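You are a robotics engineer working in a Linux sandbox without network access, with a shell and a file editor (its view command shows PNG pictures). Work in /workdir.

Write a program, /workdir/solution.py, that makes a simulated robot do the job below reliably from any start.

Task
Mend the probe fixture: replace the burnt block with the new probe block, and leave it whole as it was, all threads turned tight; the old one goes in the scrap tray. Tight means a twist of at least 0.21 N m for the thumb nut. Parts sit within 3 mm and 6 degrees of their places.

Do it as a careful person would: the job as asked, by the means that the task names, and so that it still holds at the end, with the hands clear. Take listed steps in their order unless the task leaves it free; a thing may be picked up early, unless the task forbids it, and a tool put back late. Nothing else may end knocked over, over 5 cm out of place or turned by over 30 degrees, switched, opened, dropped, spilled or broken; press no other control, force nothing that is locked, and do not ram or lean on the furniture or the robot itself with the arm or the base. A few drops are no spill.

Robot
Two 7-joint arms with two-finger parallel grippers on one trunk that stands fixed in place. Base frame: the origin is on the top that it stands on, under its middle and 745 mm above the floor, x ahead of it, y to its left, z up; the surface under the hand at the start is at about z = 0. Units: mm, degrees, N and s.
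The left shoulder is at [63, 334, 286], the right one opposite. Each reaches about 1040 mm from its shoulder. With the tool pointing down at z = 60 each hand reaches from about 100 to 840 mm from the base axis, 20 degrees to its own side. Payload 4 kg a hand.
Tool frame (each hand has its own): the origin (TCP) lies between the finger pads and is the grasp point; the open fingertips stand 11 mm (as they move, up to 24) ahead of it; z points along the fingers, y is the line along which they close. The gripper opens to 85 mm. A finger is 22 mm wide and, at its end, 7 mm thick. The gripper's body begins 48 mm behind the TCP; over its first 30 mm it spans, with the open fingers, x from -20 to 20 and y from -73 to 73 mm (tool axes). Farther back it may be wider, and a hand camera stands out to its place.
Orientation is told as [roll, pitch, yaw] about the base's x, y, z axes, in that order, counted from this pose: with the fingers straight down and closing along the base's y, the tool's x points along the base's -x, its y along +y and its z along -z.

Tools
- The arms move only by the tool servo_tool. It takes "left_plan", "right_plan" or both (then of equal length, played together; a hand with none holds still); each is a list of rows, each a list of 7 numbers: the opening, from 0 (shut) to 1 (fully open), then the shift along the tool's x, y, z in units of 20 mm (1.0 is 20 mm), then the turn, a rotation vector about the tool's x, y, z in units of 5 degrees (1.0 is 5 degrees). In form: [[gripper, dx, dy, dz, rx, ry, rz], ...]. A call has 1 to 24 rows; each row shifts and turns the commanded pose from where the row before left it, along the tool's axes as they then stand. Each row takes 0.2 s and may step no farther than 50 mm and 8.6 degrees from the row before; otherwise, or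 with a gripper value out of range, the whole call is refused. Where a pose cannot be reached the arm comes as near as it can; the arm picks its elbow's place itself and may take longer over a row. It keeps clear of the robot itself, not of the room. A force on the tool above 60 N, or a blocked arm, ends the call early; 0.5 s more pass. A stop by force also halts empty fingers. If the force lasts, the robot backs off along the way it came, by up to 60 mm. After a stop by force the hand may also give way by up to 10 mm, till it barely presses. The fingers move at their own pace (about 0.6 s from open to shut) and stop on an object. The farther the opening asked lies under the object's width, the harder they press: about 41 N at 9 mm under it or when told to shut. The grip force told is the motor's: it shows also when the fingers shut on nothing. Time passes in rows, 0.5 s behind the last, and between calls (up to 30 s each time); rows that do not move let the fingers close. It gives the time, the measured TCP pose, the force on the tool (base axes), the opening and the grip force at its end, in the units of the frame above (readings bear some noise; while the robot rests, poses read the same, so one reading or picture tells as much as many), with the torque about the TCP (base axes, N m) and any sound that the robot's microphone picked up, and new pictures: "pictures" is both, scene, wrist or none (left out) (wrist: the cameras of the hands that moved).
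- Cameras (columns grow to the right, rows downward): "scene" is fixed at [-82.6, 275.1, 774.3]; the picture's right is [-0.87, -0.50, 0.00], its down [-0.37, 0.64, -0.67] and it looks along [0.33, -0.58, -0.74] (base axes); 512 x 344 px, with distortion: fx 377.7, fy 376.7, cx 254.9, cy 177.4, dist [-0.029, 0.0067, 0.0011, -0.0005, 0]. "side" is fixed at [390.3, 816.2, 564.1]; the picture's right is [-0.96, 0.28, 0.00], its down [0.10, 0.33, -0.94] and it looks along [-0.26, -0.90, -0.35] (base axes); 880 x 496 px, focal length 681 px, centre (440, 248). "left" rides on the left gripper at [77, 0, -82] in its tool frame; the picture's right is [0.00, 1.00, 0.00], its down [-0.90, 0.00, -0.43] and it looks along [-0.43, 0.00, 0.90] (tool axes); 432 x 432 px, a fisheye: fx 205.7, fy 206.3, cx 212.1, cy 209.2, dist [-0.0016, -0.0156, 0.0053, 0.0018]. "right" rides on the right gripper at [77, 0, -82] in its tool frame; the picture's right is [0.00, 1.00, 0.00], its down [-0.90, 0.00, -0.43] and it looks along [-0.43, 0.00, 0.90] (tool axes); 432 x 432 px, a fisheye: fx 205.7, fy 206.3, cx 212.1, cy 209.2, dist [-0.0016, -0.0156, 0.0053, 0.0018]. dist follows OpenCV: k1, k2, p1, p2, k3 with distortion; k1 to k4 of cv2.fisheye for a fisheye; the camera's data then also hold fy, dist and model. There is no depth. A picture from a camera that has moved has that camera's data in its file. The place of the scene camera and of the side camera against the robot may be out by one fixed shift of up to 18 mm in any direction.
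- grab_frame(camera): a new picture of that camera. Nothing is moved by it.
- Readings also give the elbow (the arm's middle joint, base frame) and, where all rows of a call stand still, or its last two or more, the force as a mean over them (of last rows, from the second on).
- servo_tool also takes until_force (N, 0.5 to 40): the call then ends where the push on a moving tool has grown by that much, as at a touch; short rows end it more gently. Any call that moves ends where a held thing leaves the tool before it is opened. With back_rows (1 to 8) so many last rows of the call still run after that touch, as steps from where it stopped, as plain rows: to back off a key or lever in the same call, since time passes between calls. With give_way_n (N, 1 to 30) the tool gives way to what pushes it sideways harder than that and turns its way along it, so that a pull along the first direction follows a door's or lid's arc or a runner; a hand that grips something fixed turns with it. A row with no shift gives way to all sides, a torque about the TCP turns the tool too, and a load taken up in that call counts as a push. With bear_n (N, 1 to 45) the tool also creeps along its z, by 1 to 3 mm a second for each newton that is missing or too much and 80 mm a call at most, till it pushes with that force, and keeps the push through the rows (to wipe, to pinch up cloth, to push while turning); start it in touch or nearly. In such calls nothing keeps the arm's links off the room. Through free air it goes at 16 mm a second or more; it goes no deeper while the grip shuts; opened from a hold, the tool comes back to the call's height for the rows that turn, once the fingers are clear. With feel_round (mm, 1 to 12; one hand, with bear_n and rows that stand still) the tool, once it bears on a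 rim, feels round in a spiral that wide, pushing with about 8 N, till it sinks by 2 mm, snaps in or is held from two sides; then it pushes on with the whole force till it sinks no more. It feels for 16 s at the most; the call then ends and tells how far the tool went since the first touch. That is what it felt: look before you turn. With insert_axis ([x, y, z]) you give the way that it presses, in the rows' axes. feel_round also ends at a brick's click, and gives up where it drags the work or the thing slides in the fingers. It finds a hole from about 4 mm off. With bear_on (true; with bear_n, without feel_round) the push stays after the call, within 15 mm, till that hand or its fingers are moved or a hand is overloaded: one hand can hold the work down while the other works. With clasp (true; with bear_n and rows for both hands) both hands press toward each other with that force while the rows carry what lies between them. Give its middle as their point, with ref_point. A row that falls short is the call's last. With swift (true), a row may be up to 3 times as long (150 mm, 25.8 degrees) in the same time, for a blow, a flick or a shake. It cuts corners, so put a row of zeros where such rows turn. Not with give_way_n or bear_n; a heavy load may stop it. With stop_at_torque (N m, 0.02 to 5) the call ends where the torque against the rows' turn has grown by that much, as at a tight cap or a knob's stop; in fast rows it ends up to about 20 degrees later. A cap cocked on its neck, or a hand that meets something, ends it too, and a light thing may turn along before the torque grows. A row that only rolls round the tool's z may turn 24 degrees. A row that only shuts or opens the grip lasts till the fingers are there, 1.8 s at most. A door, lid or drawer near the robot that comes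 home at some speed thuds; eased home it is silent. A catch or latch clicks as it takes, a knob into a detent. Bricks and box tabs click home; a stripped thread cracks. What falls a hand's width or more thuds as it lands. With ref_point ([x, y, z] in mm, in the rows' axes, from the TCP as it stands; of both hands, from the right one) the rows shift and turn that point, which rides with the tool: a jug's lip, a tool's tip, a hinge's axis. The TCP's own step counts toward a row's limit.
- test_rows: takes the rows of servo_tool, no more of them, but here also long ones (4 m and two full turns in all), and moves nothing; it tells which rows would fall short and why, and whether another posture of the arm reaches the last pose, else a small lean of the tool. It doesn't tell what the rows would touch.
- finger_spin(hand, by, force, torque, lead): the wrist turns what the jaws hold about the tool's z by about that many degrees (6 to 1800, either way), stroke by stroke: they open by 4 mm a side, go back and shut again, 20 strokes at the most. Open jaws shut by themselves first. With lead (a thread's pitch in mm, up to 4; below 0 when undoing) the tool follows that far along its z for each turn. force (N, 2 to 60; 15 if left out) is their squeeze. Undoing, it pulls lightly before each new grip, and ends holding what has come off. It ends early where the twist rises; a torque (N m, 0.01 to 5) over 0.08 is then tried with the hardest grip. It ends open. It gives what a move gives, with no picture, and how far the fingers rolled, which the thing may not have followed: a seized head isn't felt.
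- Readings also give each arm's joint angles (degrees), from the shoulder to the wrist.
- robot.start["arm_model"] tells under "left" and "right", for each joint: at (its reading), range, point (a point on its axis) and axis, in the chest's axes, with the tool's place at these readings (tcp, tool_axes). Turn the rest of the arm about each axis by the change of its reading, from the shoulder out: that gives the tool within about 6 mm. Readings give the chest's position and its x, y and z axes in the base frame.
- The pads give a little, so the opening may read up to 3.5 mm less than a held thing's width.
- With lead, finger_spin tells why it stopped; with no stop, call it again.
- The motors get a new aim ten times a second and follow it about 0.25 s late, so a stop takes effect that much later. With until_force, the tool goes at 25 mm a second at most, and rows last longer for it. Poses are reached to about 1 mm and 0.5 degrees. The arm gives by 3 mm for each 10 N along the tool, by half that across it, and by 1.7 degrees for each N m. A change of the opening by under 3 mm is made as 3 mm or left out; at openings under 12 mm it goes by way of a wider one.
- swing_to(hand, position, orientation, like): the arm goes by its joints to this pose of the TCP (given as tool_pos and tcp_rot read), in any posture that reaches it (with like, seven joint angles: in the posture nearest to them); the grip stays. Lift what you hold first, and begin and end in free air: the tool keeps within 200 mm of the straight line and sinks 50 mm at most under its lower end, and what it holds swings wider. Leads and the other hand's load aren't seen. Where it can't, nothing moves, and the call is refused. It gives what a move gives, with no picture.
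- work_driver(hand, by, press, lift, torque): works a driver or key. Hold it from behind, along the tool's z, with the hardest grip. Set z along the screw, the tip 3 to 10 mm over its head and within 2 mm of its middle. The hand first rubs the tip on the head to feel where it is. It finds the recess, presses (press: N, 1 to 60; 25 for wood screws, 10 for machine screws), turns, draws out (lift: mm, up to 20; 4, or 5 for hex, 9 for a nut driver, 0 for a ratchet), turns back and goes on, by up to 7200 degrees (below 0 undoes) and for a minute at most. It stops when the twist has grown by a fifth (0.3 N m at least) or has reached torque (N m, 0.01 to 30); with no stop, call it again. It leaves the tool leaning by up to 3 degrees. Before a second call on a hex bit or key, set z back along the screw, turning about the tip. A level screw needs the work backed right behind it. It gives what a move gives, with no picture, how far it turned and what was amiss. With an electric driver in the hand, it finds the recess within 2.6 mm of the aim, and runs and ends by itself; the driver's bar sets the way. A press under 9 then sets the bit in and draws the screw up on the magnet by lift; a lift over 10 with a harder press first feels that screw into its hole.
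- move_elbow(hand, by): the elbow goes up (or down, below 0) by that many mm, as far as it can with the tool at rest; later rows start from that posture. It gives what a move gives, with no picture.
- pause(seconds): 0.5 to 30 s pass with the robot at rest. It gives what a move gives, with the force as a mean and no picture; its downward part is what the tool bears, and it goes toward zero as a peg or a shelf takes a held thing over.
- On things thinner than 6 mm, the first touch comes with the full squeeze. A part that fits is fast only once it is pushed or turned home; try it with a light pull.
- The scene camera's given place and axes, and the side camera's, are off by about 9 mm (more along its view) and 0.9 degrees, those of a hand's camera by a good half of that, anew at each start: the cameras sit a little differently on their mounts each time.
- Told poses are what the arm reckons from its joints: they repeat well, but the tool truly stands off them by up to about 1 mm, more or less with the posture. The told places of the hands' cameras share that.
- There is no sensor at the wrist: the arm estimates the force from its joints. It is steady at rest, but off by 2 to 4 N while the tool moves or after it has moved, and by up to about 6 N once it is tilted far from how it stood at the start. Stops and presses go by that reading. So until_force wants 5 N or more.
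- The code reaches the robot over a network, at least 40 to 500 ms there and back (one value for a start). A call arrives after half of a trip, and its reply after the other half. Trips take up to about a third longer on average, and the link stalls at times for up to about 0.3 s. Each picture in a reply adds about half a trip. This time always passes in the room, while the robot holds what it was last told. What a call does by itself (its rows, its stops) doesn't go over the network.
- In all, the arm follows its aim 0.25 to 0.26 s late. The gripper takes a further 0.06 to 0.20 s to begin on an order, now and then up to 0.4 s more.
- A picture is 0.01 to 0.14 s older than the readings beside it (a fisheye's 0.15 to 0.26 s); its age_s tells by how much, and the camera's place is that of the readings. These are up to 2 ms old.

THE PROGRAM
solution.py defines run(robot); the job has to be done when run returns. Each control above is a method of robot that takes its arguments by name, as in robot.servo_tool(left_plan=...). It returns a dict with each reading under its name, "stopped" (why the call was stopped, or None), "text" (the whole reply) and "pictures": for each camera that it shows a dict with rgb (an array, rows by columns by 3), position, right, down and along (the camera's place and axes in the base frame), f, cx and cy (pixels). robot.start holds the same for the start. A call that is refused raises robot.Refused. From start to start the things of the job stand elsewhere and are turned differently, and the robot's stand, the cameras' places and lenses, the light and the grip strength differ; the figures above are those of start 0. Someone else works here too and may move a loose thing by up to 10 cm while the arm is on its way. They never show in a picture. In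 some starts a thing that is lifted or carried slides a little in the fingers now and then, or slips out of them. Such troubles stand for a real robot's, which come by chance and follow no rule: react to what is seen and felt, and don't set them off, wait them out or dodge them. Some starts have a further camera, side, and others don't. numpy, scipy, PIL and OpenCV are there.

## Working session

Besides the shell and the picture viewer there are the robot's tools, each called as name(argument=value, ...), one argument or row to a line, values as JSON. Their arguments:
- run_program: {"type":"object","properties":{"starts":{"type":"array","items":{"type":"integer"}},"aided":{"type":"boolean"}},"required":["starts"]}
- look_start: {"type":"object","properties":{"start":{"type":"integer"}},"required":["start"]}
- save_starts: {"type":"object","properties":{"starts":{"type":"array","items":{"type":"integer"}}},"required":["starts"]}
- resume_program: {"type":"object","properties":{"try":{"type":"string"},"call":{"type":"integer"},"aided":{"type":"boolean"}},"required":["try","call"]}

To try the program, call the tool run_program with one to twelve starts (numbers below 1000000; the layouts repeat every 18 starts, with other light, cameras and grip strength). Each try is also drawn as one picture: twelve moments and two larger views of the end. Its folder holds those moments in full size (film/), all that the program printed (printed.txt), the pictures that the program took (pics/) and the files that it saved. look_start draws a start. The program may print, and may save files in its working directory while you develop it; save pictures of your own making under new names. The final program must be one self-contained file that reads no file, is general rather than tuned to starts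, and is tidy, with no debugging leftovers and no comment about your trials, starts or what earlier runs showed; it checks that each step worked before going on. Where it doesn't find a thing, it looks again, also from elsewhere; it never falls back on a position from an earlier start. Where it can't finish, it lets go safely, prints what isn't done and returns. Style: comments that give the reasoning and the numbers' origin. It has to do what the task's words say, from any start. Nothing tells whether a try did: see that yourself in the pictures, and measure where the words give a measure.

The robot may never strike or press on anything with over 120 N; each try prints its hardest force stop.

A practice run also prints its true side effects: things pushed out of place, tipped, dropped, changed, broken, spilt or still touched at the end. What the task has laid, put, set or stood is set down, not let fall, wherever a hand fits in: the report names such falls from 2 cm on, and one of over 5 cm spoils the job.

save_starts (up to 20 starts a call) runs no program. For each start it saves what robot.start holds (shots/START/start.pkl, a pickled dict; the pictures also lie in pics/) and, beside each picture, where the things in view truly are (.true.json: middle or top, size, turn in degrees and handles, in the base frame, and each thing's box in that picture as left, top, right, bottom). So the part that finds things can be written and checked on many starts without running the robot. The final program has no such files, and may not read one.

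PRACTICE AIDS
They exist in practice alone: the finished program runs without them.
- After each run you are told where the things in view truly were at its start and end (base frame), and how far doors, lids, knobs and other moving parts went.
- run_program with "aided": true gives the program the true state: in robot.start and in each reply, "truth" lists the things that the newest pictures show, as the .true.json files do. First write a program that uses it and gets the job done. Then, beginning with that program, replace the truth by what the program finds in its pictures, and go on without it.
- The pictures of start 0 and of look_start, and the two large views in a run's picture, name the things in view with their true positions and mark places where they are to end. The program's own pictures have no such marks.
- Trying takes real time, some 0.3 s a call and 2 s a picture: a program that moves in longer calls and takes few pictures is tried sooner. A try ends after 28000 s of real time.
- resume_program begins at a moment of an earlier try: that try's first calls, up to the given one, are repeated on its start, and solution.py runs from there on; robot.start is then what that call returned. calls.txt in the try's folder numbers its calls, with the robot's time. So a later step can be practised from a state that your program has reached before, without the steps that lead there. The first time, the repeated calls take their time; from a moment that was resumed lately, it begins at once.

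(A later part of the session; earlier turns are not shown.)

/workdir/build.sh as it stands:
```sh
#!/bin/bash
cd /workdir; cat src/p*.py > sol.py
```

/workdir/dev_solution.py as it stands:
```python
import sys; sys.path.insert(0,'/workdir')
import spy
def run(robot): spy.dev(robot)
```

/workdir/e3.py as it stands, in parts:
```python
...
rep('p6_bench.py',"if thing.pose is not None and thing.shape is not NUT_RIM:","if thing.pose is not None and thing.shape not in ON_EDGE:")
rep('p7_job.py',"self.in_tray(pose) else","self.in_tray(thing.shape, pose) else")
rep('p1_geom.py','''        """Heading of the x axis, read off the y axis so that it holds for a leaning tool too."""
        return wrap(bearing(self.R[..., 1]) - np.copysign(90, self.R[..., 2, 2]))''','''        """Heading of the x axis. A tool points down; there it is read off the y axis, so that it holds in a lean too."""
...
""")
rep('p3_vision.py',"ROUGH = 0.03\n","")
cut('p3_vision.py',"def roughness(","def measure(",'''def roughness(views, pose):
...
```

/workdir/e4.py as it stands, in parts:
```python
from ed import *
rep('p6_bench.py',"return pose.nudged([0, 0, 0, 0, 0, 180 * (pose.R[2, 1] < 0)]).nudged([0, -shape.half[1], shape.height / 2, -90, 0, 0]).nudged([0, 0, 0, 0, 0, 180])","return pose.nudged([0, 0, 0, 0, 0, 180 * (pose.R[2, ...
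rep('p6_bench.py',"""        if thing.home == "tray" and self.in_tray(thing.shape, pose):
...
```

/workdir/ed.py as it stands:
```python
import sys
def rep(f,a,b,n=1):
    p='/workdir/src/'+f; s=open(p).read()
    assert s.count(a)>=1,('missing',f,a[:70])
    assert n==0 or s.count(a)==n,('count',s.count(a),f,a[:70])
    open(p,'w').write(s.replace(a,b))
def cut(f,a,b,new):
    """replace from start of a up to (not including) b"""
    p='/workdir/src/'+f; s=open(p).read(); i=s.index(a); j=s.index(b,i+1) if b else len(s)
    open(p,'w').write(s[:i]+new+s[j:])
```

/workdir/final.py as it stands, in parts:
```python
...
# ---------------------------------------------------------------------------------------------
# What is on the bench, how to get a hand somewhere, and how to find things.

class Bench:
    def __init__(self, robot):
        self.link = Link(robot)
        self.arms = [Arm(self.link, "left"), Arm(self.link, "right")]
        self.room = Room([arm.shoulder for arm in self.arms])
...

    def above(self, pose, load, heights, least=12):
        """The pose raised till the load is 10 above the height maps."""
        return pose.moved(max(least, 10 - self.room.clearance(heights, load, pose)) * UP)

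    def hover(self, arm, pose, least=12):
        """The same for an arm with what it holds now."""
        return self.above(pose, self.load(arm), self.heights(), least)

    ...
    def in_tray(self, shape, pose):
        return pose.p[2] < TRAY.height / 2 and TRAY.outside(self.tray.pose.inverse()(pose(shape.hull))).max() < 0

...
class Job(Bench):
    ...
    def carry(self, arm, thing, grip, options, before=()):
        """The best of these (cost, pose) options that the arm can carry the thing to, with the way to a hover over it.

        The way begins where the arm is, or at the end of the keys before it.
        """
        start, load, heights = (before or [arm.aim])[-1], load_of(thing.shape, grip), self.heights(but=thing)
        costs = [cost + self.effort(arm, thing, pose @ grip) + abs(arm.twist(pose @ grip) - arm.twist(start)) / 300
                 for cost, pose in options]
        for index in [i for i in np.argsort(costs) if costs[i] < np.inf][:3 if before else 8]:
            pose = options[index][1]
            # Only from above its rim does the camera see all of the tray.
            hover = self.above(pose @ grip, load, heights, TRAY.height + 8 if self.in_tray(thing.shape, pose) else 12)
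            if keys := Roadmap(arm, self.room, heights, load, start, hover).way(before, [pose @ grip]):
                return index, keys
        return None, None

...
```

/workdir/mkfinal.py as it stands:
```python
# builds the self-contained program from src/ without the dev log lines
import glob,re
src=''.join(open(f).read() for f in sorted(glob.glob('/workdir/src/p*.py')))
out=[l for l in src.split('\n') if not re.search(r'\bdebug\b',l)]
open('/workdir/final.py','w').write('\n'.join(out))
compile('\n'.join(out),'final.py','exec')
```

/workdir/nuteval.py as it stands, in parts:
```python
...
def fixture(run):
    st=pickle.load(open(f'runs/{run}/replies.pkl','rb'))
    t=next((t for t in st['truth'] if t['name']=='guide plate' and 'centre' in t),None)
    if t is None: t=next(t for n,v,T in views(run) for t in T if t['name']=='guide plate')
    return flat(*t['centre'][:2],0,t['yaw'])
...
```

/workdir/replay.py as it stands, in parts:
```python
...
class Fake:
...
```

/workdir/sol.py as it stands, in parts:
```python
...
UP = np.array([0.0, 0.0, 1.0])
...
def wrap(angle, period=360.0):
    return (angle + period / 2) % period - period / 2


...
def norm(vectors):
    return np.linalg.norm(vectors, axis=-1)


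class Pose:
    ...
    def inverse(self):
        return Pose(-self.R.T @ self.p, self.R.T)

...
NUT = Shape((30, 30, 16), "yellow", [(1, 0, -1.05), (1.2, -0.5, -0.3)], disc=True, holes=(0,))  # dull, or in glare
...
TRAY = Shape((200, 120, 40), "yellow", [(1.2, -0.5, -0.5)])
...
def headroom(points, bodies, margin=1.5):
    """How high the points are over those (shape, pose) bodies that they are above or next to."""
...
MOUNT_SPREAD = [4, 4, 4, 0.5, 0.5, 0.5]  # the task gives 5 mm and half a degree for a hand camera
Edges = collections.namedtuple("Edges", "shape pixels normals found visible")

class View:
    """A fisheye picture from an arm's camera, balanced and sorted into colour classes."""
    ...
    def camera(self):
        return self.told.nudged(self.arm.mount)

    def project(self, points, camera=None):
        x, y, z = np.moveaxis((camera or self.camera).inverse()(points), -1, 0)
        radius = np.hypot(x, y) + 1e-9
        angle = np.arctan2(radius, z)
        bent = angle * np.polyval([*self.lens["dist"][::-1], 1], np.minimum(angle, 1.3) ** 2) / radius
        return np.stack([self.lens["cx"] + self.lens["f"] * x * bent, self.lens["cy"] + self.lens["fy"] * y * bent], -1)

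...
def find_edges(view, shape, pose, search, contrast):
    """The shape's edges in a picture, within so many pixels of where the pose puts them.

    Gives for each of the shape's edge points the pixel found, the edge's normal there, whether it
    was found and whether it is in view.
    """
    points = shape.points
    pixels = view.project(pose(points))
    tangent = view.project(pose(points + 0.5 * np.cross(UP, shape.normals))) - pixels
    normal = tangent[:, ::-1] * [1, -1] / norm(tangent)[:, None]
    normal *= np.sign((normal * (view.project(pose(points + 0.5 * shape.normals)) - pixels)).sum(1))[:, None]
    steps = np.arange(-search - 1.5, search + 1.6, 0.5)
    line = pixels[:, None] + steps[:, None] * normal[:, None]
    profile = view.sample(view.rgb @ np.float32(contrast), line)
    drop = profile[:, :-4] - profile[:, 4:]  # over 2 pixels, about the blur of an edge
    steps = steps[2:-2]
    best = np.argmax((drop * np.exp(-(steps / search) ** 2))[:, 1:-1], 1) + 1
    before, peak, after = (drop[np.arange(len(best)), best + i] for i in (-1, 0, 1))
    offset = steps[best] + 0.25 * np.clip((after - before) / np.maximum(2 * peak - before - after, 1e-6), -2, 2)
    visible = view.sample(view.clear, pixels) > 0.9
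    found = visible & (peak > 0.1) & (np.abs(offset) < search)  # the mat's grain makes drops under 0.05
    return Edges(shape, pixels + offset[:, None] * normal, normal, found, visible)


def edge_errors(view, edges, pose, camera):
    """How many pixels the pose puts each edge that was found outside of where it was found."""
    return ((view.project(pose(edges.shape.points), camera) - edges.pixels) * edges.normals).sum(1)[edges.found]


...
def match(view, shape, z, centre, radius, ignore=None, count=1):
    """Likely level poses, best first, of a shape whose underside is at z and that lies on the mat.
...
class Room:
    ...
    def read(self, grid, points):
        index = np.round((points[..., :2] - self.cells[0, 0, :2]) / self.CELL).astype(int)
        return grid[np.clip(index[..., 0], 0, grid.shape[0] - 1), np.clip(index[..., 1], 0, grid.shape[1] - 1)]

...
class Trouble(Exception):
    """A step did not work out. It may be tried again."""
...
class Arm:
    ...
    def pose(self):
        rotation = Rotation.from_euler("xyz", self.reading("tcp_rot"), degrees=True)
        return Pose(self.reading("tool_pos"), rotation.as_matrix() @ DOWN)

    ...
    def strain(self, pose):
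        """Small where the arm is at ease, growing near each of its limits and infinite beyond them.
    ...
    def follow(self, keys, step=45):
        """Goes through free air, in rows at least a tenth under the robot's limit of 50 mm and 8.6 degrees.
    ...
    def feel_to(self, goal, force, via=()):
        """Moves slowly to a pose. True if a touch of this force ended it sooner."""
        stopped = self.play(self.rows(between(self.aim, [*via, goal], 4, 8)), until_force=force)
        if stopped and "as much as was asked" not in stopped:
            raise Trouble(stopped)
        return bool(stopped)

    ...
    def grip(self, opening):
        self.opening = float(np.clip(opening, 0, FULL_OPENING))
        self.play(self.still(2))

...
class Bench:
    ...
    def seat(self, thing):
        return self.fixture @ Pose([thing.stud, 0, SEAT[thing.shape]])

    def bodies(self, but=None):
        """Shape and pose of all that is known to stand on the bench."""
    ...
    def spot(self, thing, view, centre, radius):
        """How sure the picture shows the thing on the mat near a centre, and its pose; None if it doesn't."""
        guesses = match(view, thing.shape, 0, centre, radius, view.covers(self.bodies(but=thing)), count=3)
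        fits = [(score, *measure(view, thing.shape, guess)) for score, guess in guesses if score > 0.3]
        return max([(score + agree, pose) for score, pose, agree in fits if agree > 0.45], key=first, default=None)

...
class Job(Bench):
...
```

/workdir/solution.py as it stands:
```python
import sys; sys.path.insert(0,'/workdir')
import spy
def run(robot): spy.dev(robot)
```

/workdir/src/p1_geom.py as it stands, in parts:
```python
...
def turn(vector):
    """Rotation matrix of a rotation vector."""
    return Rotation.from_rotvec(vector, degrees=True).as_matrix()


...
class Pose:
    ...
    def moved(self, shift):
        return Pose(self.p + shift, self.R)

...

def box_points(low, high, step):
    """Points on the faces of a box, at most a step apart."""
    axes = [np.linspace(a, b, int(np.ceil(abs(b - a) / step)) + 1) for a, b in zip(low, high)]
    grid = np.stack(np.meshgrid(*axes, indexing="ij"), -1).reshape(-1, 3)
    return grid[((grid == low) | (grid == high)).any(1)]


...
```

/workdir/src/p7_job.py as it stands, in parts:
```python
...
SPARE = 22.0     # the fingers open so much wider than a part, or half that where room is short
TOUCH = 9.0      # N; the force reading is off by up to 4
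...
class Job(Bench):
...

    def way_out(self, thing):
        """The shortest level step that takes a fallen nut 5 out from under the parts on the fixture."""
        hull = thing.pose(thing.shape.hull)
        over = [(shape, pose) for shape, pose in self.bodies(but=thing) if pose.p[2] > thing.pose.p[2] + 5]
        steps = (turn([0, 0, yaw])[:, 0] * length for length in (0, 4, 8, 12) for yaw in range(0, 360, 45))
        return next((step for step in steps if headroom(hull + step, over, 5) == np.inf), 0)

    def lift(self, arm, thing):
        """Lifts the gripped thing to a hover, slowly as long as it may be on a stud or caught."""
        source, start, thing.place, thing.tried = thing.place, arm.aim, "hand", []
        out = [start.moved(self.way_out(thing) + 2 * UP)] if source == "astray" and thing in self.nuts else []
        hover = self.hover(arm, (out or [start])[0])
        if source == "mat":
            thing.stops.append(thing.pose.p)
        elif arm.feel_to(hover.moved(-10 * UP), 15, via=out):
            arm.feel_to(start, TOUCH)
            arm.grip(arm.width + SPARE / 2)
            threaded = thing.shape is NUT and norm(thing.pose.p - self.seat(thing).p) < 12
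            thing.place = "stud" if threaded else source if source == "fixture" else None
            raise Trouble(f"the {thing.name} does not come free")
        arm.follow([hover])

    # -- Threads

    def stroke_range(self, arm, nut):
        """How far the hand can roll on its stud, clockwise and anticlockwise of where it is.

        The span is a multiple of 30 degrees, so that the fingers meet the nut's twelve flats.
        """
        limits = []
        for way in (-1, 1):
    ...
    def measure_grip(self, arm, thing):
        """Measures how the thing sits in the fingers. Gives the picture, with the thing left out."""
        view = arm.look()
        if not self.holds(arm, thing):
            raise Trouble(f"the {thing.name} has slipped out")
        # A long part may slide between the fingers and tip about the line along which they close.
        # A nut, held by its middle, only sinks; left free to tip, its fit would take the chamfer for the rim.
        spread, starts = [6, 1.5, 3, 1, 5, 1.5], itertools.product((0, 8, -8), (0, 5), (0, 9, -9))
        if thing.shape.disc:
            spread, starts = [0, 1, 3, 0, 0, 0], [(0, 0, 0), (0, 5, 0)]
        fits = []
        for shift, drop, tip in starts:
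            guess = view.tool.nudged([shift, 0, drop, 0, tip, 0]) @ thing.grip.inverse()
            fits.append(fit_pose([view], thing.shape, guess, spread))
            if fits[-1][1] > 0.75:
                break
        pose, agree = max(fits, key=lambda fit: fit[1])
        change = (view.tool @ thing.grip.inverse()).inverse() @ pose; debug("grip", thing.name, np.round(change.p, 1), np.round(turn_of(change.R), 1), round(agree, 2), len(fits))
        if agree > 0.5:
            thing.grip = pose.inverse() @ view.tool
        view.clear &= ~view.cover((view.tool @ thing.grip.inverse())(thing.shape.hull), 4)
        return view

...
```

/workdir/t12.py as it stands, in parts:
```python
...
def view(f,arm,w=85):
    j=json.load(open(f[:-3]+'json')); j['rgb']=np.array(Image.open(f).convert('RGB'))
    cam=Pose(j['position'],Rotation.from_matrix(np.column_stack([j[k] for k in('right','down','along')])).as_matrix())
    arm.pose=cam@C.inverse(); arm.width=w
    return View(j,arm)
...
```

View /tmp/a.png

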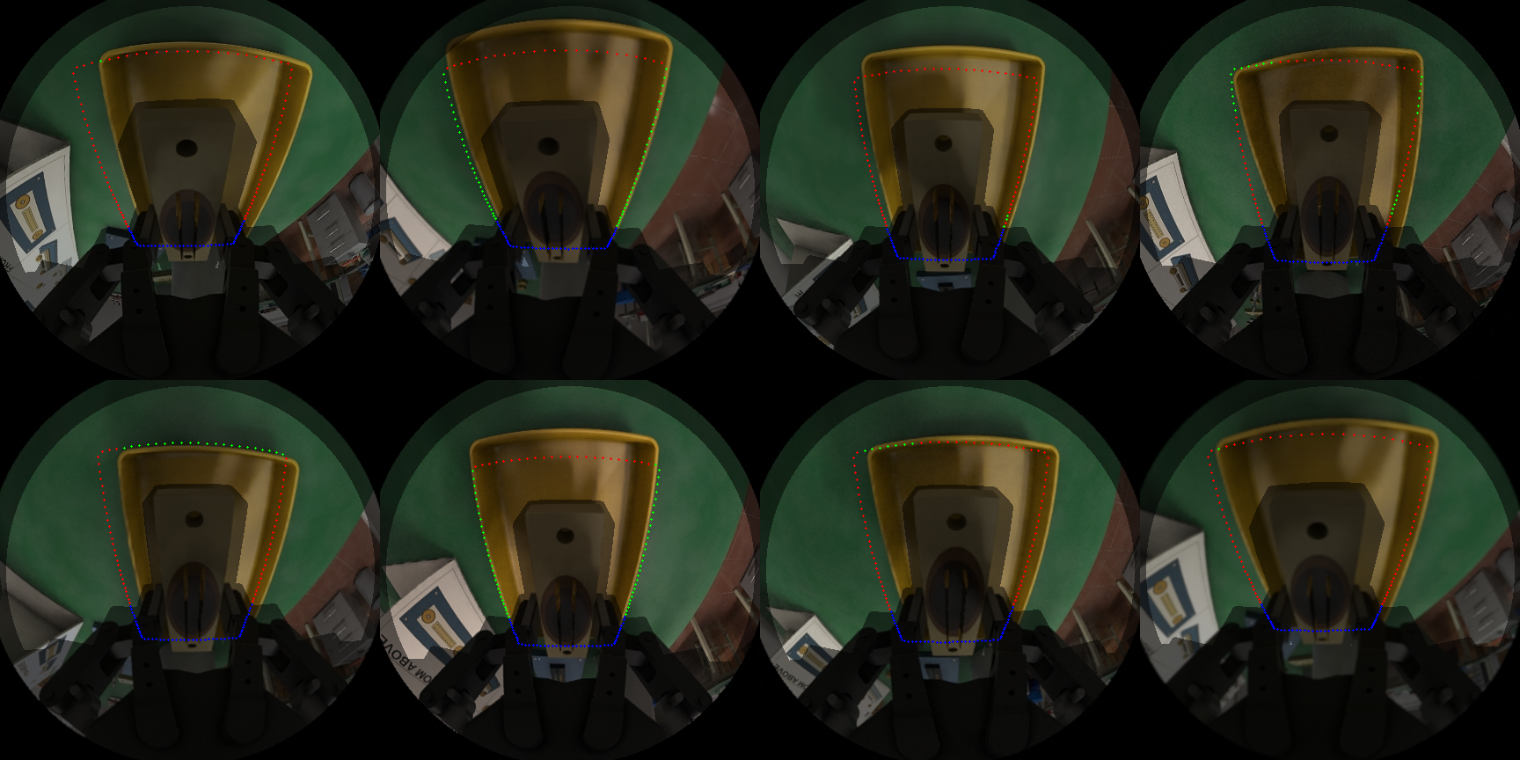

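```bash
cd /workdir; PYTHONPATH=. python - <<'E'
from ed import *
rep('p3_vision.py','''"Edges", "shape pixels normals found visible")''','''"Edges", "shape points pixels normals found visible")''')
rep('p3_vision.py','''    points = shape.points
    pixels = view.project(pose(points))
''','''    points = shape.points
    if shape is TRAY:  # its sides are as yellow as its rim, so one that faces the camera ends at its foot
        points = points - np.outer(((pose.inverse()(view.camera.p) - points) * shape.normals).sum(1) > 0, points[0] * UP)
    pixels = view.project(pose(points))
''')
rep('p3_vision.py','''return Edges(shape, pixels +''','''return Edges(shape, points, pixels +''')
rep('p3_vision.py','''pose(edges.shape.points), camera)''','''pose(edges.points), camera)''')
E
./build.sh
cat > /tmp/tr2.py <<'E'
import sys; sys.path.insert(0,'/workdir')
import numpy as np,pickle,importlib.util,re,glob
from replay import Fake
def load(p):
    sp=importlib.util.spec_from_file_location('m',p); m=importlib.util.module_from_spec(sp); sp.loader.exec_module(m); return m
old,new=load('/workdir/final_039.py'),load('/workdir/sol.py')
T={1015:(152,-532,-67),1024:(83,-564,-85),1025:(82,-552,-87),1026:(133,-581,-98),1027:(129,-573,-62),1028:(226,-447,-59),1029:(117,-540,-69),1030:(118,-132,-93),1031:(162,-571,-89),1032:(124,-571,-89),1033:(152,-532,-67),1034:(197,-371,-95)}
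for s,t in T.items():
    r=Fake(f'040_start{s}',60); mounts=pickle.load(open(f'/workdir/runs/040_start{s}/mount.pkl','rb')); out=[]
    for m in (old,new):
        class R: start=r.start
        j=m.Job(R); res=[]
        for name,rep in [('s',r.start)]+r.R[:26]:
            j.link.readings.update(rep)
            for a in j.arms:
                if a.name in (rep.get('pictures') or {}):
                    v=m.View(rep['pictures'][a.name],a)
                    if np.linalg.norm(v.camera.p[:2]-t[:2])>560: continue
                    g=j.spot(j.tray,v,np.array([t[0],t[1],0.]),60)
                    if g: res.append('%s%.2f:%2.0f/%.0f'%(a.name[0],g[0],np.linalg.norm(g[1].p[:2]-t[:2]),abs(m.wrap(g[1].yaw-t[2],180))))
        out.append(' '.join(res))
    print(s,'old',out[0],'\n     new',out[1])
E
time python /tmp/tr2.py
```

```text
1015 old r1.32:10/0 r1.93:15/0 l1.33:13/0 l1.07:15/8 
     new r1.42: 9/0 r1.93:13/0 l1.49: 4/0 l1.40:19/1
1024 old r1.29:12/0 r1.65: 8/0 l1.26:11/0 
     new r1.42: 7/0 r1.77: 2/1 l1.42: 3/0
1025 old r1.56:16/0 l1.29:21/0 
     new r1.61:11/0 l1.45:10/0
1026 old r1.25:14/4 l1.20:27/0 l0.98:49/1 
     new r1.52: 5/0 r1.96: 7/0
1027 old r1.40:13/1 r1.51:15/7 l1.01:20/0 l0.95:23/5 
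     new r1.50: 3/1 r1.79: 5/1 l1.38: 1/0
1028 old l1.36:23/1 r1.96: 5/0 r1.99: 5/1 l1.43:10/1 l1.22:30/1 l1.21: 9/6 
     new l1.49: 4/1 r1.96: 5/0 r1.99: 4/1 l1.56: 4/1 l1.62: 2/1
1029 old r1.54: 4/0 r1.85:12/0 l1.30:12/0 l1.12:28/1 
     new r1.56: 2/0 r1.85:10/0 l1.51: 4/0
1030 old r1.50:12/0 r1.72: 7/1 r1.60: 2/1 r1.22:29/2 r1.25:20/0 
     new r1.62: 8/0 l1.78:10/0 r1.73: 4/0 r1.73: 1/1 r1.44: 9/0
1031 old r1.93:15/0 r1.42:12/1 l1.22:11/1 l0.93:37/0 
     new r1.93:14/0 r1.96:10/1 l1.37:11/1
1032 old r1.40: 4/0 r1.87: 8/1 l1.29:20/1 
     new r1.46: 4/0 r1.95: 8/0 l1.42: 6/1
1033 old r1.77:11/1 l1.34:11/0 l1.15:21/7 
     new r1.88: 7/0 l1.47: 5/0 l1.16: 8/0
1034 old l1.39:26/0 r1.93: 2/1 r1.98: 2/0 l1.45:10/0 l1.09:25/0 l0.90: 4/1 
     new r1.93: 2/0 r1.98: 2/1 l1.54: 5/0 l1.39: 5/0
real	0m16.322s
user	0m16.254s
sys	0m0.203s
```

```bash
cd /workdir; PYTHONPATH=. python - <<'E'
from ed import *
rep('p3_vision.py','''        points = points - np.outer(((pose.inverse()(view.camera.p) - points) * shape.normals).sum(1) > 0, points[0] * UP)
''','''        facing = ((pose.inverse()(view.camera.p) - points) * shape.normals).sum(1) > 0
        points = points - np.outer(facing, shape.height * UP)
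''')
rep('p6_bench.py','''# What is on the bench, how to get a hand somewhere, and how to find things.

''','''# What is on the bench, how to get a hand somewhere, and how to find things.

ALOFT = 20.0  # a part is lifted at least so far: that clears a nut which someone has moved into the way


''')
rep('p6_bench.py','def above(self, pose, load, heights, least=12):','def above(self, pose, load, heights, least=ALOFT):')
rep('p6_bench.py','def hover(self, arm, pose, least=12):','def hover(self, arm, pose, least=ALOFT):')
rep('p7_job.py','''            hover = self.above(pose @ grip, load, heights, TRAY.height + 8 if self.in_tray(thing.shape, pose) else 12)
''','''            least = TRAY.height + 8 if self.in_tray(thing.shape, pose) else ALOFT
            hover = self.above(pose @ grip, load, heights, least)
''')
E
./build.sh; python mkfinal.py; awk 'length>120' final.py; sed -n 1,12p src/p6_bench.py; grep -n "above(\|hover(" src/*.py; ./lg.sh 040_start1026 190 275 150 | grep -v "^#\. \(depth\|fitted\|faces\)" | grep -v "watch/follow" | cut -c1-150 | head -70
```

```text
# ---------------------------------------------------------------------------------------------
# What is on the bench, how to get a hand somewhere, and how to find things.

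ALOFT = 20.0  # a part is lifted at least so far: that clears a nut which someone has moved into the way


class Bench:
    def __init__(self, robot):
        self.link = Link(robot)
        self.arms = [Arm(self.link, "left"), Arm(self.link, "right")]
src/p6_bench.py:50:    def above(self, pose, load, heights, least=ALOFT):
src/p6_bench.py:54:    def hover(self, arm, pose, least=ALOFT):
src/p6_bench.py:56:        return self.above(pose, self.load(arm), self.heights(), least)
src/p7_job.py:155:                keys = [self.above(hand_down(*low.p[:2], 60, low.yaw), load, heights), low.moved(30 * UP), low]
src/p7_job.py:185:            hover = self.above(pose @ grip, load, heights, least)
src/p7_job.py:218:            hover = self.hover(arm, near, 0 if thing.shape in ON_EDGE else thing.shape.reach / 2)
src/p7_job.py:220:                lifted = self.above(tool, load_of(thing.shape, grip), self.heights(but=thing))
src/p7_job.py:270:            if keys := self.route(arm, self.hover(arm, start), then=[start, end]):
src/p7_job.py:405:        hover = self.hover(arm, (out or [start])[0])
src/p7_job.py:551:        arm.follow([self.hover(arm, arm.aim, least)])
src/p7_job.py:556:        arm.follow([tool.at_height(max(self.hover(arm, tool, 10).p[2], arm.aim.p[2]))])
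191 448.6 pick/approach/follow l 21  [120.3,-60.9,60.8] [-0.1,9.8,130.5] F [-0.7,-0.5,0.5] Tz 0.0 w 62.5  
192 448.6 pick/look/look l 0  None None F None Tz 0 w None  
#. remeasure probe block 1.0 [1.5 0.1]
193 450.4 pick/follow l 2  [122.6,-60.2,61.0] [0.0,9.9,130.5] F [-0.8,0.0,-0.4] Tz 0.04 w 62.5  
194 452.9 pick/feel_to l 9 {'until_force': 9.0} [122.6,-60.2,26.3] [-0.1,9.9,130.5] F [0.8,0.7,1.0] Tz 0.02 w 62.5  
195 452.9 pick/clasp/look/look l 0  None None F None Tz 0 w None  
#. between 1.0 [0.2 0. ]
196 455.0 pick/clasp/grip l 2  [122.4,-60.0,26.4] [-0.1,9.9,130.0] F [0.8,-0.6,0.0] Tz 0.06 w 40.0  
197 456.5 pick/lift/follow l 5  [122.8,-60.1,145.1] [0.1,10.0,130.0] F [0.3,-1.4,-0.7] Tz 0.09 w 28.4 STOP  4 : the held thing left the tool
## Trouble with the probe block:  4 : the held thing left the tool.
198 457.7 back_off/grip l 2  [122.9,-59.9,145.1] [0.0,9.9,130.0] F [0.9,-1.3,-0.4] Tz 0.06 w 28.4  
199 458.9 back_off/rise/follow l 2  [122.8,-59.9,145.1] [0.0,9.9,130.0] F [0.9,-1.3,-0.5] Tz 0.07 w 28.4  
202 460.8 search/watch/look/look l 0  None None F None Tz 0 w None  
205 463.5 search/watch/look/look l 0  None None F None Tz 0 w None  
208 467.9 search/watch/look/look l 0  None None F None Tz 0 w None  
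212 475.4 search/watch/look/look l 0  None None F None Tz 0 w None  
#. locate probe block [123.6 -60.9   0.4] -45 0 1.01 0.99 0.0
215 481.5 pick/approach/follow l 11  [122.7,-60.0,61.6] [-0.1,10.1,134.7] F [0.8,-1.1,0.0] Tz 0.05 w 62.5  
216 481.5 pick/look/look l 0  None None F None Tz 0 w None  
#. remeasure probe block 1.0 [1.2 0. ]
217 483.2 pick/follow l 2  [123.8,-59.8,61.7] [-0.1,10.1,134.8] F [-0.1,-0.6,0.0] Tz 0.09 w 62.5  
218 485.8 pick/feel_to l 9 {'until_force': 9.0} [123.3,-59.9,26.7] [-0.1,10.1,134.8] F [0.6,-1.1,0.0] Tz 0.08 w 62.5  
219 485.8 pick/clasp/look/look l 0  None None F None Tz 0 w None  
#. between 1.0 [0.4 0. ]
220 487.9 pick/clasp/grip l 2  [123.3,-59.8,26.7] [0.0,10.1,134.8] F [1.1,-1.6,0.4] Tz 0.09 w 40.0  
221 489.7 pick/lift/follow l 5  [123.7,-60.2,162.3] [0.0,9.9,134.7] F [-0.3,-0.9,-1.9] Tz -0.02 w 40.0  
223 495.2 put_home/follow l 19  [177.2,-262.2,103.9] [0.1,10.1,90.0] F [0.3,-1.2,0.0] Tz 0.08 w 28.4 STOP  19 : the held thing left the tool
## Trouble with the probe block:  19 : the held thing left the tool.
224 496.4 back_off/grip l 2  [177.2,-262.2,103.8] [0.1,10.0,90.0] F [-0.3,-0.5,-0.5] Tz 0.04 w 28.4  
225 497.7 back_off/rise/follow l 2  [177.2,-262.5,125.2] [0.1,10.1,90.0] F [1.0,0.8,-0.8] Tz 0.0 w 28.4  
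227 501.9 back_off/retire/follow l 15  [290.0,299.9,370.5] [0.1,0.0,-179.9] F [-1.1,-1.3,-0.2] Tz 0.06 w 28.4  
228 509.9 back_off/park l 0  [158.4,526.0,483.7] [-0.2,0.0,-139.2] F [-0.5,-1.0,-0.2] Tz 0.11 w 28.4  
232 516.1 search/watch/look/look l 0  None None F None Tz 0 w None  
235 519.0 search/watch/look/look l 0  None None F None Tz 0 w None  
238 524.1 search/watch/look/look l 0  None None F None Tz 0 w None  
242 532.1 search/watch/look/look l 0  None None F None Tz 0 w None  
#. locate probe block [ 178.4 -266.7   62.8] -75 7 0.97 0.99 0.01
245 539.0 pick/approach/follow l 15  [178.4,-261.8,123.8] [0.3,10.3,105.3] F [-0.7,0.2,0.1] Tz 0.09 w 62.5  
246 539.0 pick/look/look l 0  None None F None Tz 0 w None  
#. remeasure probe block 1.0 [0.7 0.9]
247 540.7 pick/follow l 2  [179.0,-263.0,124.3] [0.7,9.5,105.5] F [-0.4,-1.3,0.1] Tz 0.05 w 62.5  
248 543.3 pick/feel_to l 9 {'until_force': 9.0} [179.1,-262.3,89.3] [0.7,9.4,105.5] F [0.4,-1.1,0.8] Tz -0.01 w 62.5  
249 544.9 pick/clasp/grip l 2  [178.6,-262.3,89.4] [0.4,9.4,105.5] F [0.3,-0.1,-0.1] Tz 0.01 w 40.0  
250 546.1 pick/lift/feel_to l 2 {'until_force': 15} [178.7,-263.2,93.2] [0.4,9.4,105.5] F [0.0,0.5,-0.6] Tz -0.04 w 40.0  
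251 547.3 pick/lift/follow l 2  [178.2,-263.0,104.0] [0.4,9.4,105.5] F [-0.3,0.0,-2.6] Tz 0.0 w 40.0  
253 549.2 put_home/follow l 3  [177.6,-262.4,102.8] [0.1,10.0,90.2] F [-0.1,-1.5,-2.7] Tz 0.1 w 40.0  
254 549.2 put_home/measure_grip/look l 0  None None F None Tz 0 w None  
#. grip probe block [-0.  -0.5  0.4] [-1.4  0.5 -0.1] 1.0 1
#. fixture 1.0 [0.7 0. ]
255 550.9 put_home/lower_onto/follow l 2  [177.8,-263.4,103.3] [1.2,9.7,90.4] F [0.8,-0.4,-2.1] Tz 0.0 w 40.0  
256 554.9 put_home/lower_onto/feel_to l 15 {'until_force': 9.0} [178.5,-264.5,50.3] [1.2,9.6,90.3] F [-0.2,0.5,0.2] Tz 0.01 w 40.0 STOP  15 : force
#. short 0.4
257 556.5 put_home/let_go/grip l 2  [178.5,-264.5,50.3] [1.2,9.6,90.3] F [0.0,0.1,-0.2] Tz 0.02 w 62.5  
258 557.8 put_home/rise/follow l 2  [178.3,-263.9,75.5] [1.2,9.6,90.3] F [0.6,-0.2,-0.5] Tz 0.0 w 62.5  
259 557.8 put_home/look/look l 0  None None F None Tz 0 w None  
#. check probe block [-1.5 -0.2  0.6] [1.6 0.3] 0.72
## The probe block is on the fixture.
262 562.0 pick/approach/follow l 9  [48.5,-164.8,50.3] [0.1,9.9,74.8] F [0.5,-0.3,0.0] Tz -0.15 w 70.4  
263 562.0 pick/look/look l 0  None None F None Tz 0 w None  
#. remeasure guide plate 1.0 [0.5 0. ]
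264 563.8 pick/follow l 2  [49.5,-164.8,50.6] [0.1,9.9,74.8] F [0.7,-0.6,0.1] Tz -0.15 w 70.4  
265 566.2 pick/feel_to l 8 {'until_force': 9.0} [49.1,-164.1,25.5] [0.2,9.9,74.8] F [0.5,0.0,0.5] Tz 0.02 w 70.4  
266 566.2 pick/clasp/look/look l 0  None None F None Tz 0 w None  
#. between 1.0 [0.4 0. ]
267 568.2 pick/clasp/grip l 2  [49.0,-164.2,25.6] [0.2,10.0,74.8] F [0.3,-0.5,0.7] Tz 0.0 w 48.1  
268 569.4 pick/lift/follow l 2  [49.3,-163.7,37.2] [0.1,9.9,74.8] F [0.6,-1.2,-1.6] Tz -0.09 w 48.1  
270 571.5 put_home/follow l 14  [64.1,-167.4,85.2] [0.1,10.0,76.4] F [0.1,0.4,-0.7] Tz 0.03 w 36.4 STOP  4 : the held thing left the tool
## Trouble with the guide plate:  4 : the held thing left the tool.
271 572.6 back_off/grip l 2  [64.0,-167.4,85.3] [0.0,10.0,76.3] F [0.3,0.4,-0.5] Tz 0.03 w 36.4  
272 573.9 back_off/rise/follow l 2  [64.7,-167.6,125.1] [0.0,10.0,76.3] F [0.7,-1.6,-0.4] Tz -0.03 w 36.4  
```

```bash
cd /workdir; for f in runs/040_*/log.txt runs/03[0-2]_*/log.txt; do awk -v f=$f '/pick\/clasp\/grip/{g=$0; p=1; next} p&&/pick\/lift\/follow/{split(g,a,/[][,]/); split($0,b,/[][,]/); if (b[4]-a[4]>25) print f, $1, a[2],a[3],a[4], "->", b[4], ($0~/STOP/?"STOP":"")} /^[0-9]/{p=0}' $f; done 2>/dev/null | cut -c6-100; python - <<'E'
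import pickle,cv2,numpy as np,sys
sys.path.insert(0,'/workdir')
from replay import Fake
r=Fake('040_start1026',0); ims=[]
for n in (192,195,202,205):
    p=r.R[n-1][1]['pictures']['left']['rgb']; ims.append(p[...,::-1])
cv2.imwrite('/tmp/a.png',np.hstack(ims))
E
```

```text
040_start1026/log.txt 197 122.4  -60.0  26.4 ->  145.1 STOP
040_start1026/log.txt 221 123.3  -59.8  26.7 ->  162.3 
```

View /tmp/a.png

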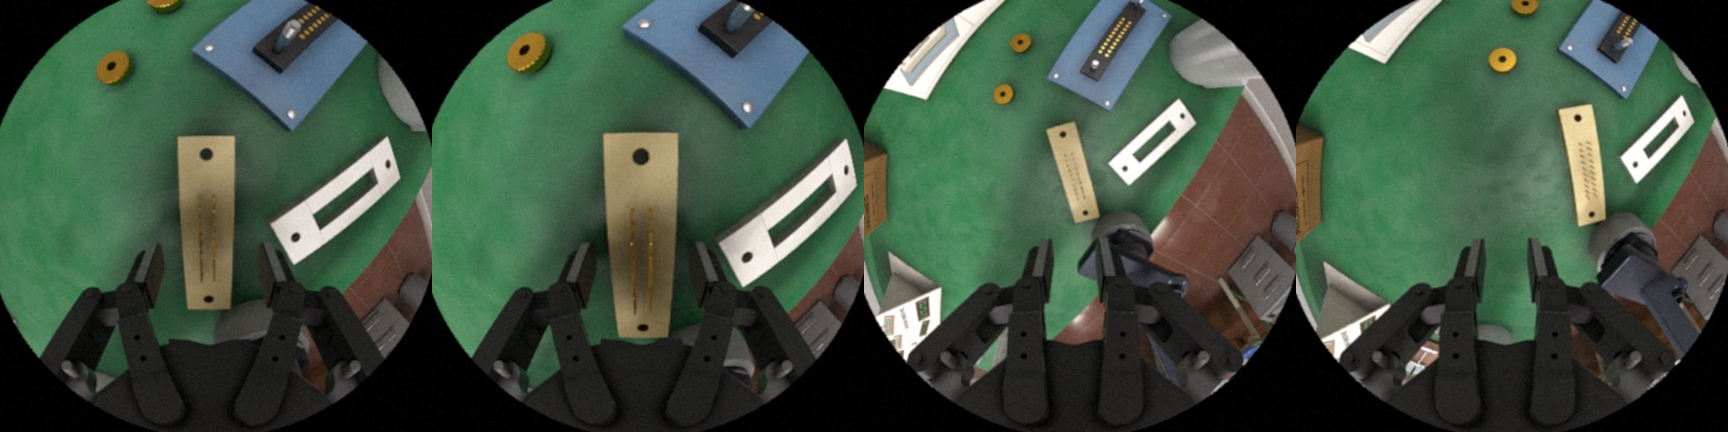

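```bash
cd /workdir; PYTHONPATH=. python - <<'E'
from ed import *
rep('p1_geom.py','''def box_points(low, high, step):''','''def level_steps(lengths):
    """Steps of these lengths in eight directions."""
    return [turn([0, 0, yaw])[:, 0] * length for length in lengths for yaw in range(0, 360, 45)]


def box_points(low, high, step):''')
cut('p7_job.py','    def way_out(self, thing):','    # -- Threads','''    def way_out(self, thing):
        """The shortest level step that takes a fallen nut 5 out from under the parts on the fixture."""
        hull = thing.pose(thing.shape.hull)
        over = [(shape, pose) for shape, pose in self.bodies(but=thing) if pose.p[2] > thing.pose.p[2] + 5]
        return next((step for step in level_steps((0, 4, 8, 12)) if headroom(hull + step, over, 5) == np.inf), 0)

    def lift(self, arm, thing):
        """Lifts the gripped thing to a hover, slowly as long as it may be on a stud or caught."""
        source, start, thing.place, thing.tried = thing.place, arm.aim, "hand", []
        if source == "mat":  # it may reach under the mast's bracket, so a step aside may save a high lift
            thing.stops.append(thing.pose.p)
            load, heights = self.load(arm), self.heights()
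            hover = min((self.above(start.moved(step), load, heights) for step in level_steps((0, 12, 24))),
                        key=lambda pose: pose.p[2] + 2 * norm((pose.p - start.p)[:2]) + arm.strain(pose))
            arm.follow([start.moved(ALOFT * UP), hover])
            return
        out = [start.moved(self.way_out(thing) + 2 * UP)] if source == "astray" and thing in self.nuts else []
        hover = self.hover(arm, (out or [start])[0])
        if arm.feel_to(hover.moved(-10 * UP), 15, via=out):
            arm.feel_to(start, TOUCH)
            arm.grip(arm.width + SPARE / 2)
            threaded = thing.shape is NUT and norm(thing.pose.p - self.seat(thing).p) < 12
            thing.place = "stud" if threaded else source if source == "fixture" else None
            raise Trouble(f"the {thing.name} does not come free")
        arm.follow([hover])

''')
E
./build.sh; grep -n -A32 "def way_out" src/p7_job.py | head -40; cat ed.py
```

```text
394:    def way_out(self, thing):
395-        """The shortest level step that takes a fallen nut 5 out from under the parts on the fixture."""
396-        hull = thing.pose(thing.shape.hull)
397-        over = [(shape, pose) for shape, pose in self.bodies(but=thing) if pose.p[2] > thing.pose.p[2] + 5]
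398-        return next((step for step in level_steps((0, 4, 8, 12)) if headroom(hull + step, over, 5) == np.inf), 0)
399-
400-    def lift(self, arm, thing):
401-        """Lifts the gripped thing to a hover, slowly as long as it may be on a stud or caught."""
402-        source, start, thing.place, thing.tried = thing.place, arm.aim, "hand", []
403-        if source == "mat":  # it may reach under the mast's bracket, so a step aside may save a high lift
404-            thing.stops.append(thing.pose.p)
405-            load, heights = self.load(arm), self.heights()
406-            hover = min((self.above(start.moved(step), load, heights) for step in level_steps((0, 12, 24))),
407-                        key=lambda pose: pose.p[2] + 2 * norm((pose.p - start.p)[:2]) + arm.strain(pose))
408-            arm.follow([start.moved(ALOFT * UP), hover])
409-            return
410-        out = [start.moved(self.way_out(thing) + 2 * UP)] if source == "astray" and thing in self.nuts else []
411-        hover = self.hover(arm, (out or [start])[0])
412-        if arm.feel_to(hover.moved(-10 * UP), 15, via=out):
413-            arm.feel_to(start, TOUCH)
414-            arm.grip(arm.width + SPARE / 2)
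415-            threaded = thing.shape is NUT and norm(thing.pose.p - self.seat(thing).p) < 12
416-            thing.place = "stud" if threaded else source if source == "fixture" else None
417-            raise Trouble(f"the {thing.name} does not come free")
418-        arm.follow([hover])
419-
420-    # -- Threads
421-
422-    def stroke_range(self, arm, nut):
423-        """How far the hand can roll on its stud, clockwise and anticlockwise of where it is.
424-
425-        The span is a multiple of 30 degrees, so that the fingers meet the nut's twelve flats.
426-        """
import sys
def rep(f,a,b,n=1):
    p='/workdir/src/'+f; s=open(p).read()
    assert s.count(a)>=1,('missing',f,a[:70])
    assert n==0 or s.count(a)==n,('count',s.count(a),f,a[:70])
    open(p,'w').write(s.replace(a,b))
def cut(f,a,b,new):
    """replace from start of a up to (not including) b"""
    p='/workdir/src/'+f; s=open(p).read(); i=s.index(a); j=s.index(b,i+1) if b else len(s)
    open(p,'w').write(s[:i]+new+s[j:])
```

```bash
cd /workdir; cat > /tmp/roll.py <<'E'
import re,glob,sys,numpy as np
rows=[]
for f in sorted(sum((glob.glob(f'runs/{p}_*/log.txt') for p in sys.argv[1:]),[])):
    L=open(f).read().split('\n')
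    for i,l in enumerate(L):
        m=re.match(r'#\. grip (probe block|guide plate) \[(.*?)\] \[(.*?)\] ([\d.]+)',l)
        if m and 'put_home' in L[i-1]:
            s=[x for x in L[i+1:i+16]]; k=next((n for n,x in enumerate(s) if x.startswith('##')),len(s)); s=s[:k]
            sh=[float(x.split()[-1]) for x in s if x.startswith(('#. short','#. felt'))]
            if sh: rows.append((f.split('/')[1],m[1][:5],np.array(m[2].split(),float),np.array(m[3].split(),float),sh))
r=np.array([x[3][0] for x in rows]); n=np.array([len(x[4]) for x in rows])
print(len(rows),'roll mean/sd',r.mean().round(2),r.std().round(2))
for a,b in ((0,.5),(.5,1),(1,1.5),(1.5,9)):
    k=(abs(r)>=a)&(abs(r)<b); print(a,b,k.sum(),'straight',(n[k]==1).sum(),'press',(n[k]==2).sum(),'feel',(n[k]==3).sum())
for x in rows:
    if len(x[4])>1: print(*x)
E
ls runs | cut -c1-3 | sort | uniq -c | tail -18 | tr '\n' ' '; python /tmp/roll.py 025 026 027 028 029 030 031 032 034 036 040 | cut -c1-130
```

```text
      4 023       8 024       4 025       2 026       8 027       8 028       8 029       4 030      12 031      12 032      12 033       8 034       8 035       1 036      12 037      12 038      12 039      12 040 73 roll mean/sd -0.25 0.55
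0 0.5 39 straight 27 press 5 feel 7
0.5 1 27 straight 22 press 0 feel 5
1 1.5 6 straight 5 press 0 feel 1
1.5 9 1 straight 0 press 0 feel 1
031_start21 guide [ 0.3  0.4 -5.4] [-0.4 -0.8  0.5] [8.9, -0.6]
031_start23 probe [ 1.  -0.4 -0.8] [ 1.  -0.9 -0. ] [25.1, 7.8, -1.4]
031_start24 probe [ 0.5 -0.  -0.3] [-0.5 -0.5  0.1] [25.5, 24.8, -0.3]
031_start24 guide [-0.6 -0.1 -0.3] [-0.3  0.2 -0.1] [7.9, 3.0, -0.9]
031_start27 probe [-1.3 -0.6 -0.2] [-0.5  0.1  0.1] [24.5, 12.3, -1.2]
031_start28 probe [-0.  -0.1 -0.4] [ 0.3 -0.5 -0.1] [26.0, 25.2, -0.0]
031_start31 probe [ 0.3 -0.2 -0.3] [ 0.1 -0.2 -0. ] [24.1, 22.0, -0.3]
031_start31 guide [-0.2  0.3 -0.1] [-0.2 -0.1 -0. ] [8.7, 0.1]
032_start51 guide [ 0.3  0.2 -0.8] [-0.1  0.  -0.1] [9.9, -0.5]
032_start53 guide [ 0.5  0.2 -0.3] [0.  0.2 0.1] [5.2, 5.2, -0.7]
032_start58 guide [ 0.  -0.2 -0.2] [ 0.2  0.6 -0. ] [9.5, -0.3]
032_start69 probe [-0.5  0.2 -1.2] [-0.6  0.6 -0.2] [24.4, 13.3, -1.1]
032_start69 guide [ 0.2  0.4 -0.3] [-0.1  0.3  0.1] [9.3, 0.5]
040_start1015 probe [ 0.5 -0.   0. ] [0.1 0.4 0. ] [25.5, 17.6, -0.6]
040_start1015 guide [ 0.2  0.1 -0.1] [ 0.5  0.2 -0.4] [10.0, 10.0, -0.3]
040_start1024 guide [ 0.5 -0.6 -0.6] [-0.9  0.  -0. ] [21.9, 21.1, -0.6]
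040_start1027 guide [ 0.3  0.2 -0. ] [-2.  -0.3  0. ] [7.2, 7.2, 6.8]
040_start1028 probe [-0.3  0.1 -0.7] [ 0.3 -0.1  0.1] [25.5, 17.1, -0.8]
040_start1029 guide [-0.1 -0.2  0.6] [ 0.2  0.1 -0. ] [5.3, 5.3, -0.1]
```

```bash
cd /workdir; PYTHONPATH=. python - <<'E'
from ed import *
rep('p7_job.py','spread, starts = [6, 1.5, 3, 1, 5, 1.5]','spread, starts = [6, 1.5, 3, 0.3, 5, 1.5]')
E
./build.sh; cp dev_solution.py solution.py
```

```text
(no output)
```

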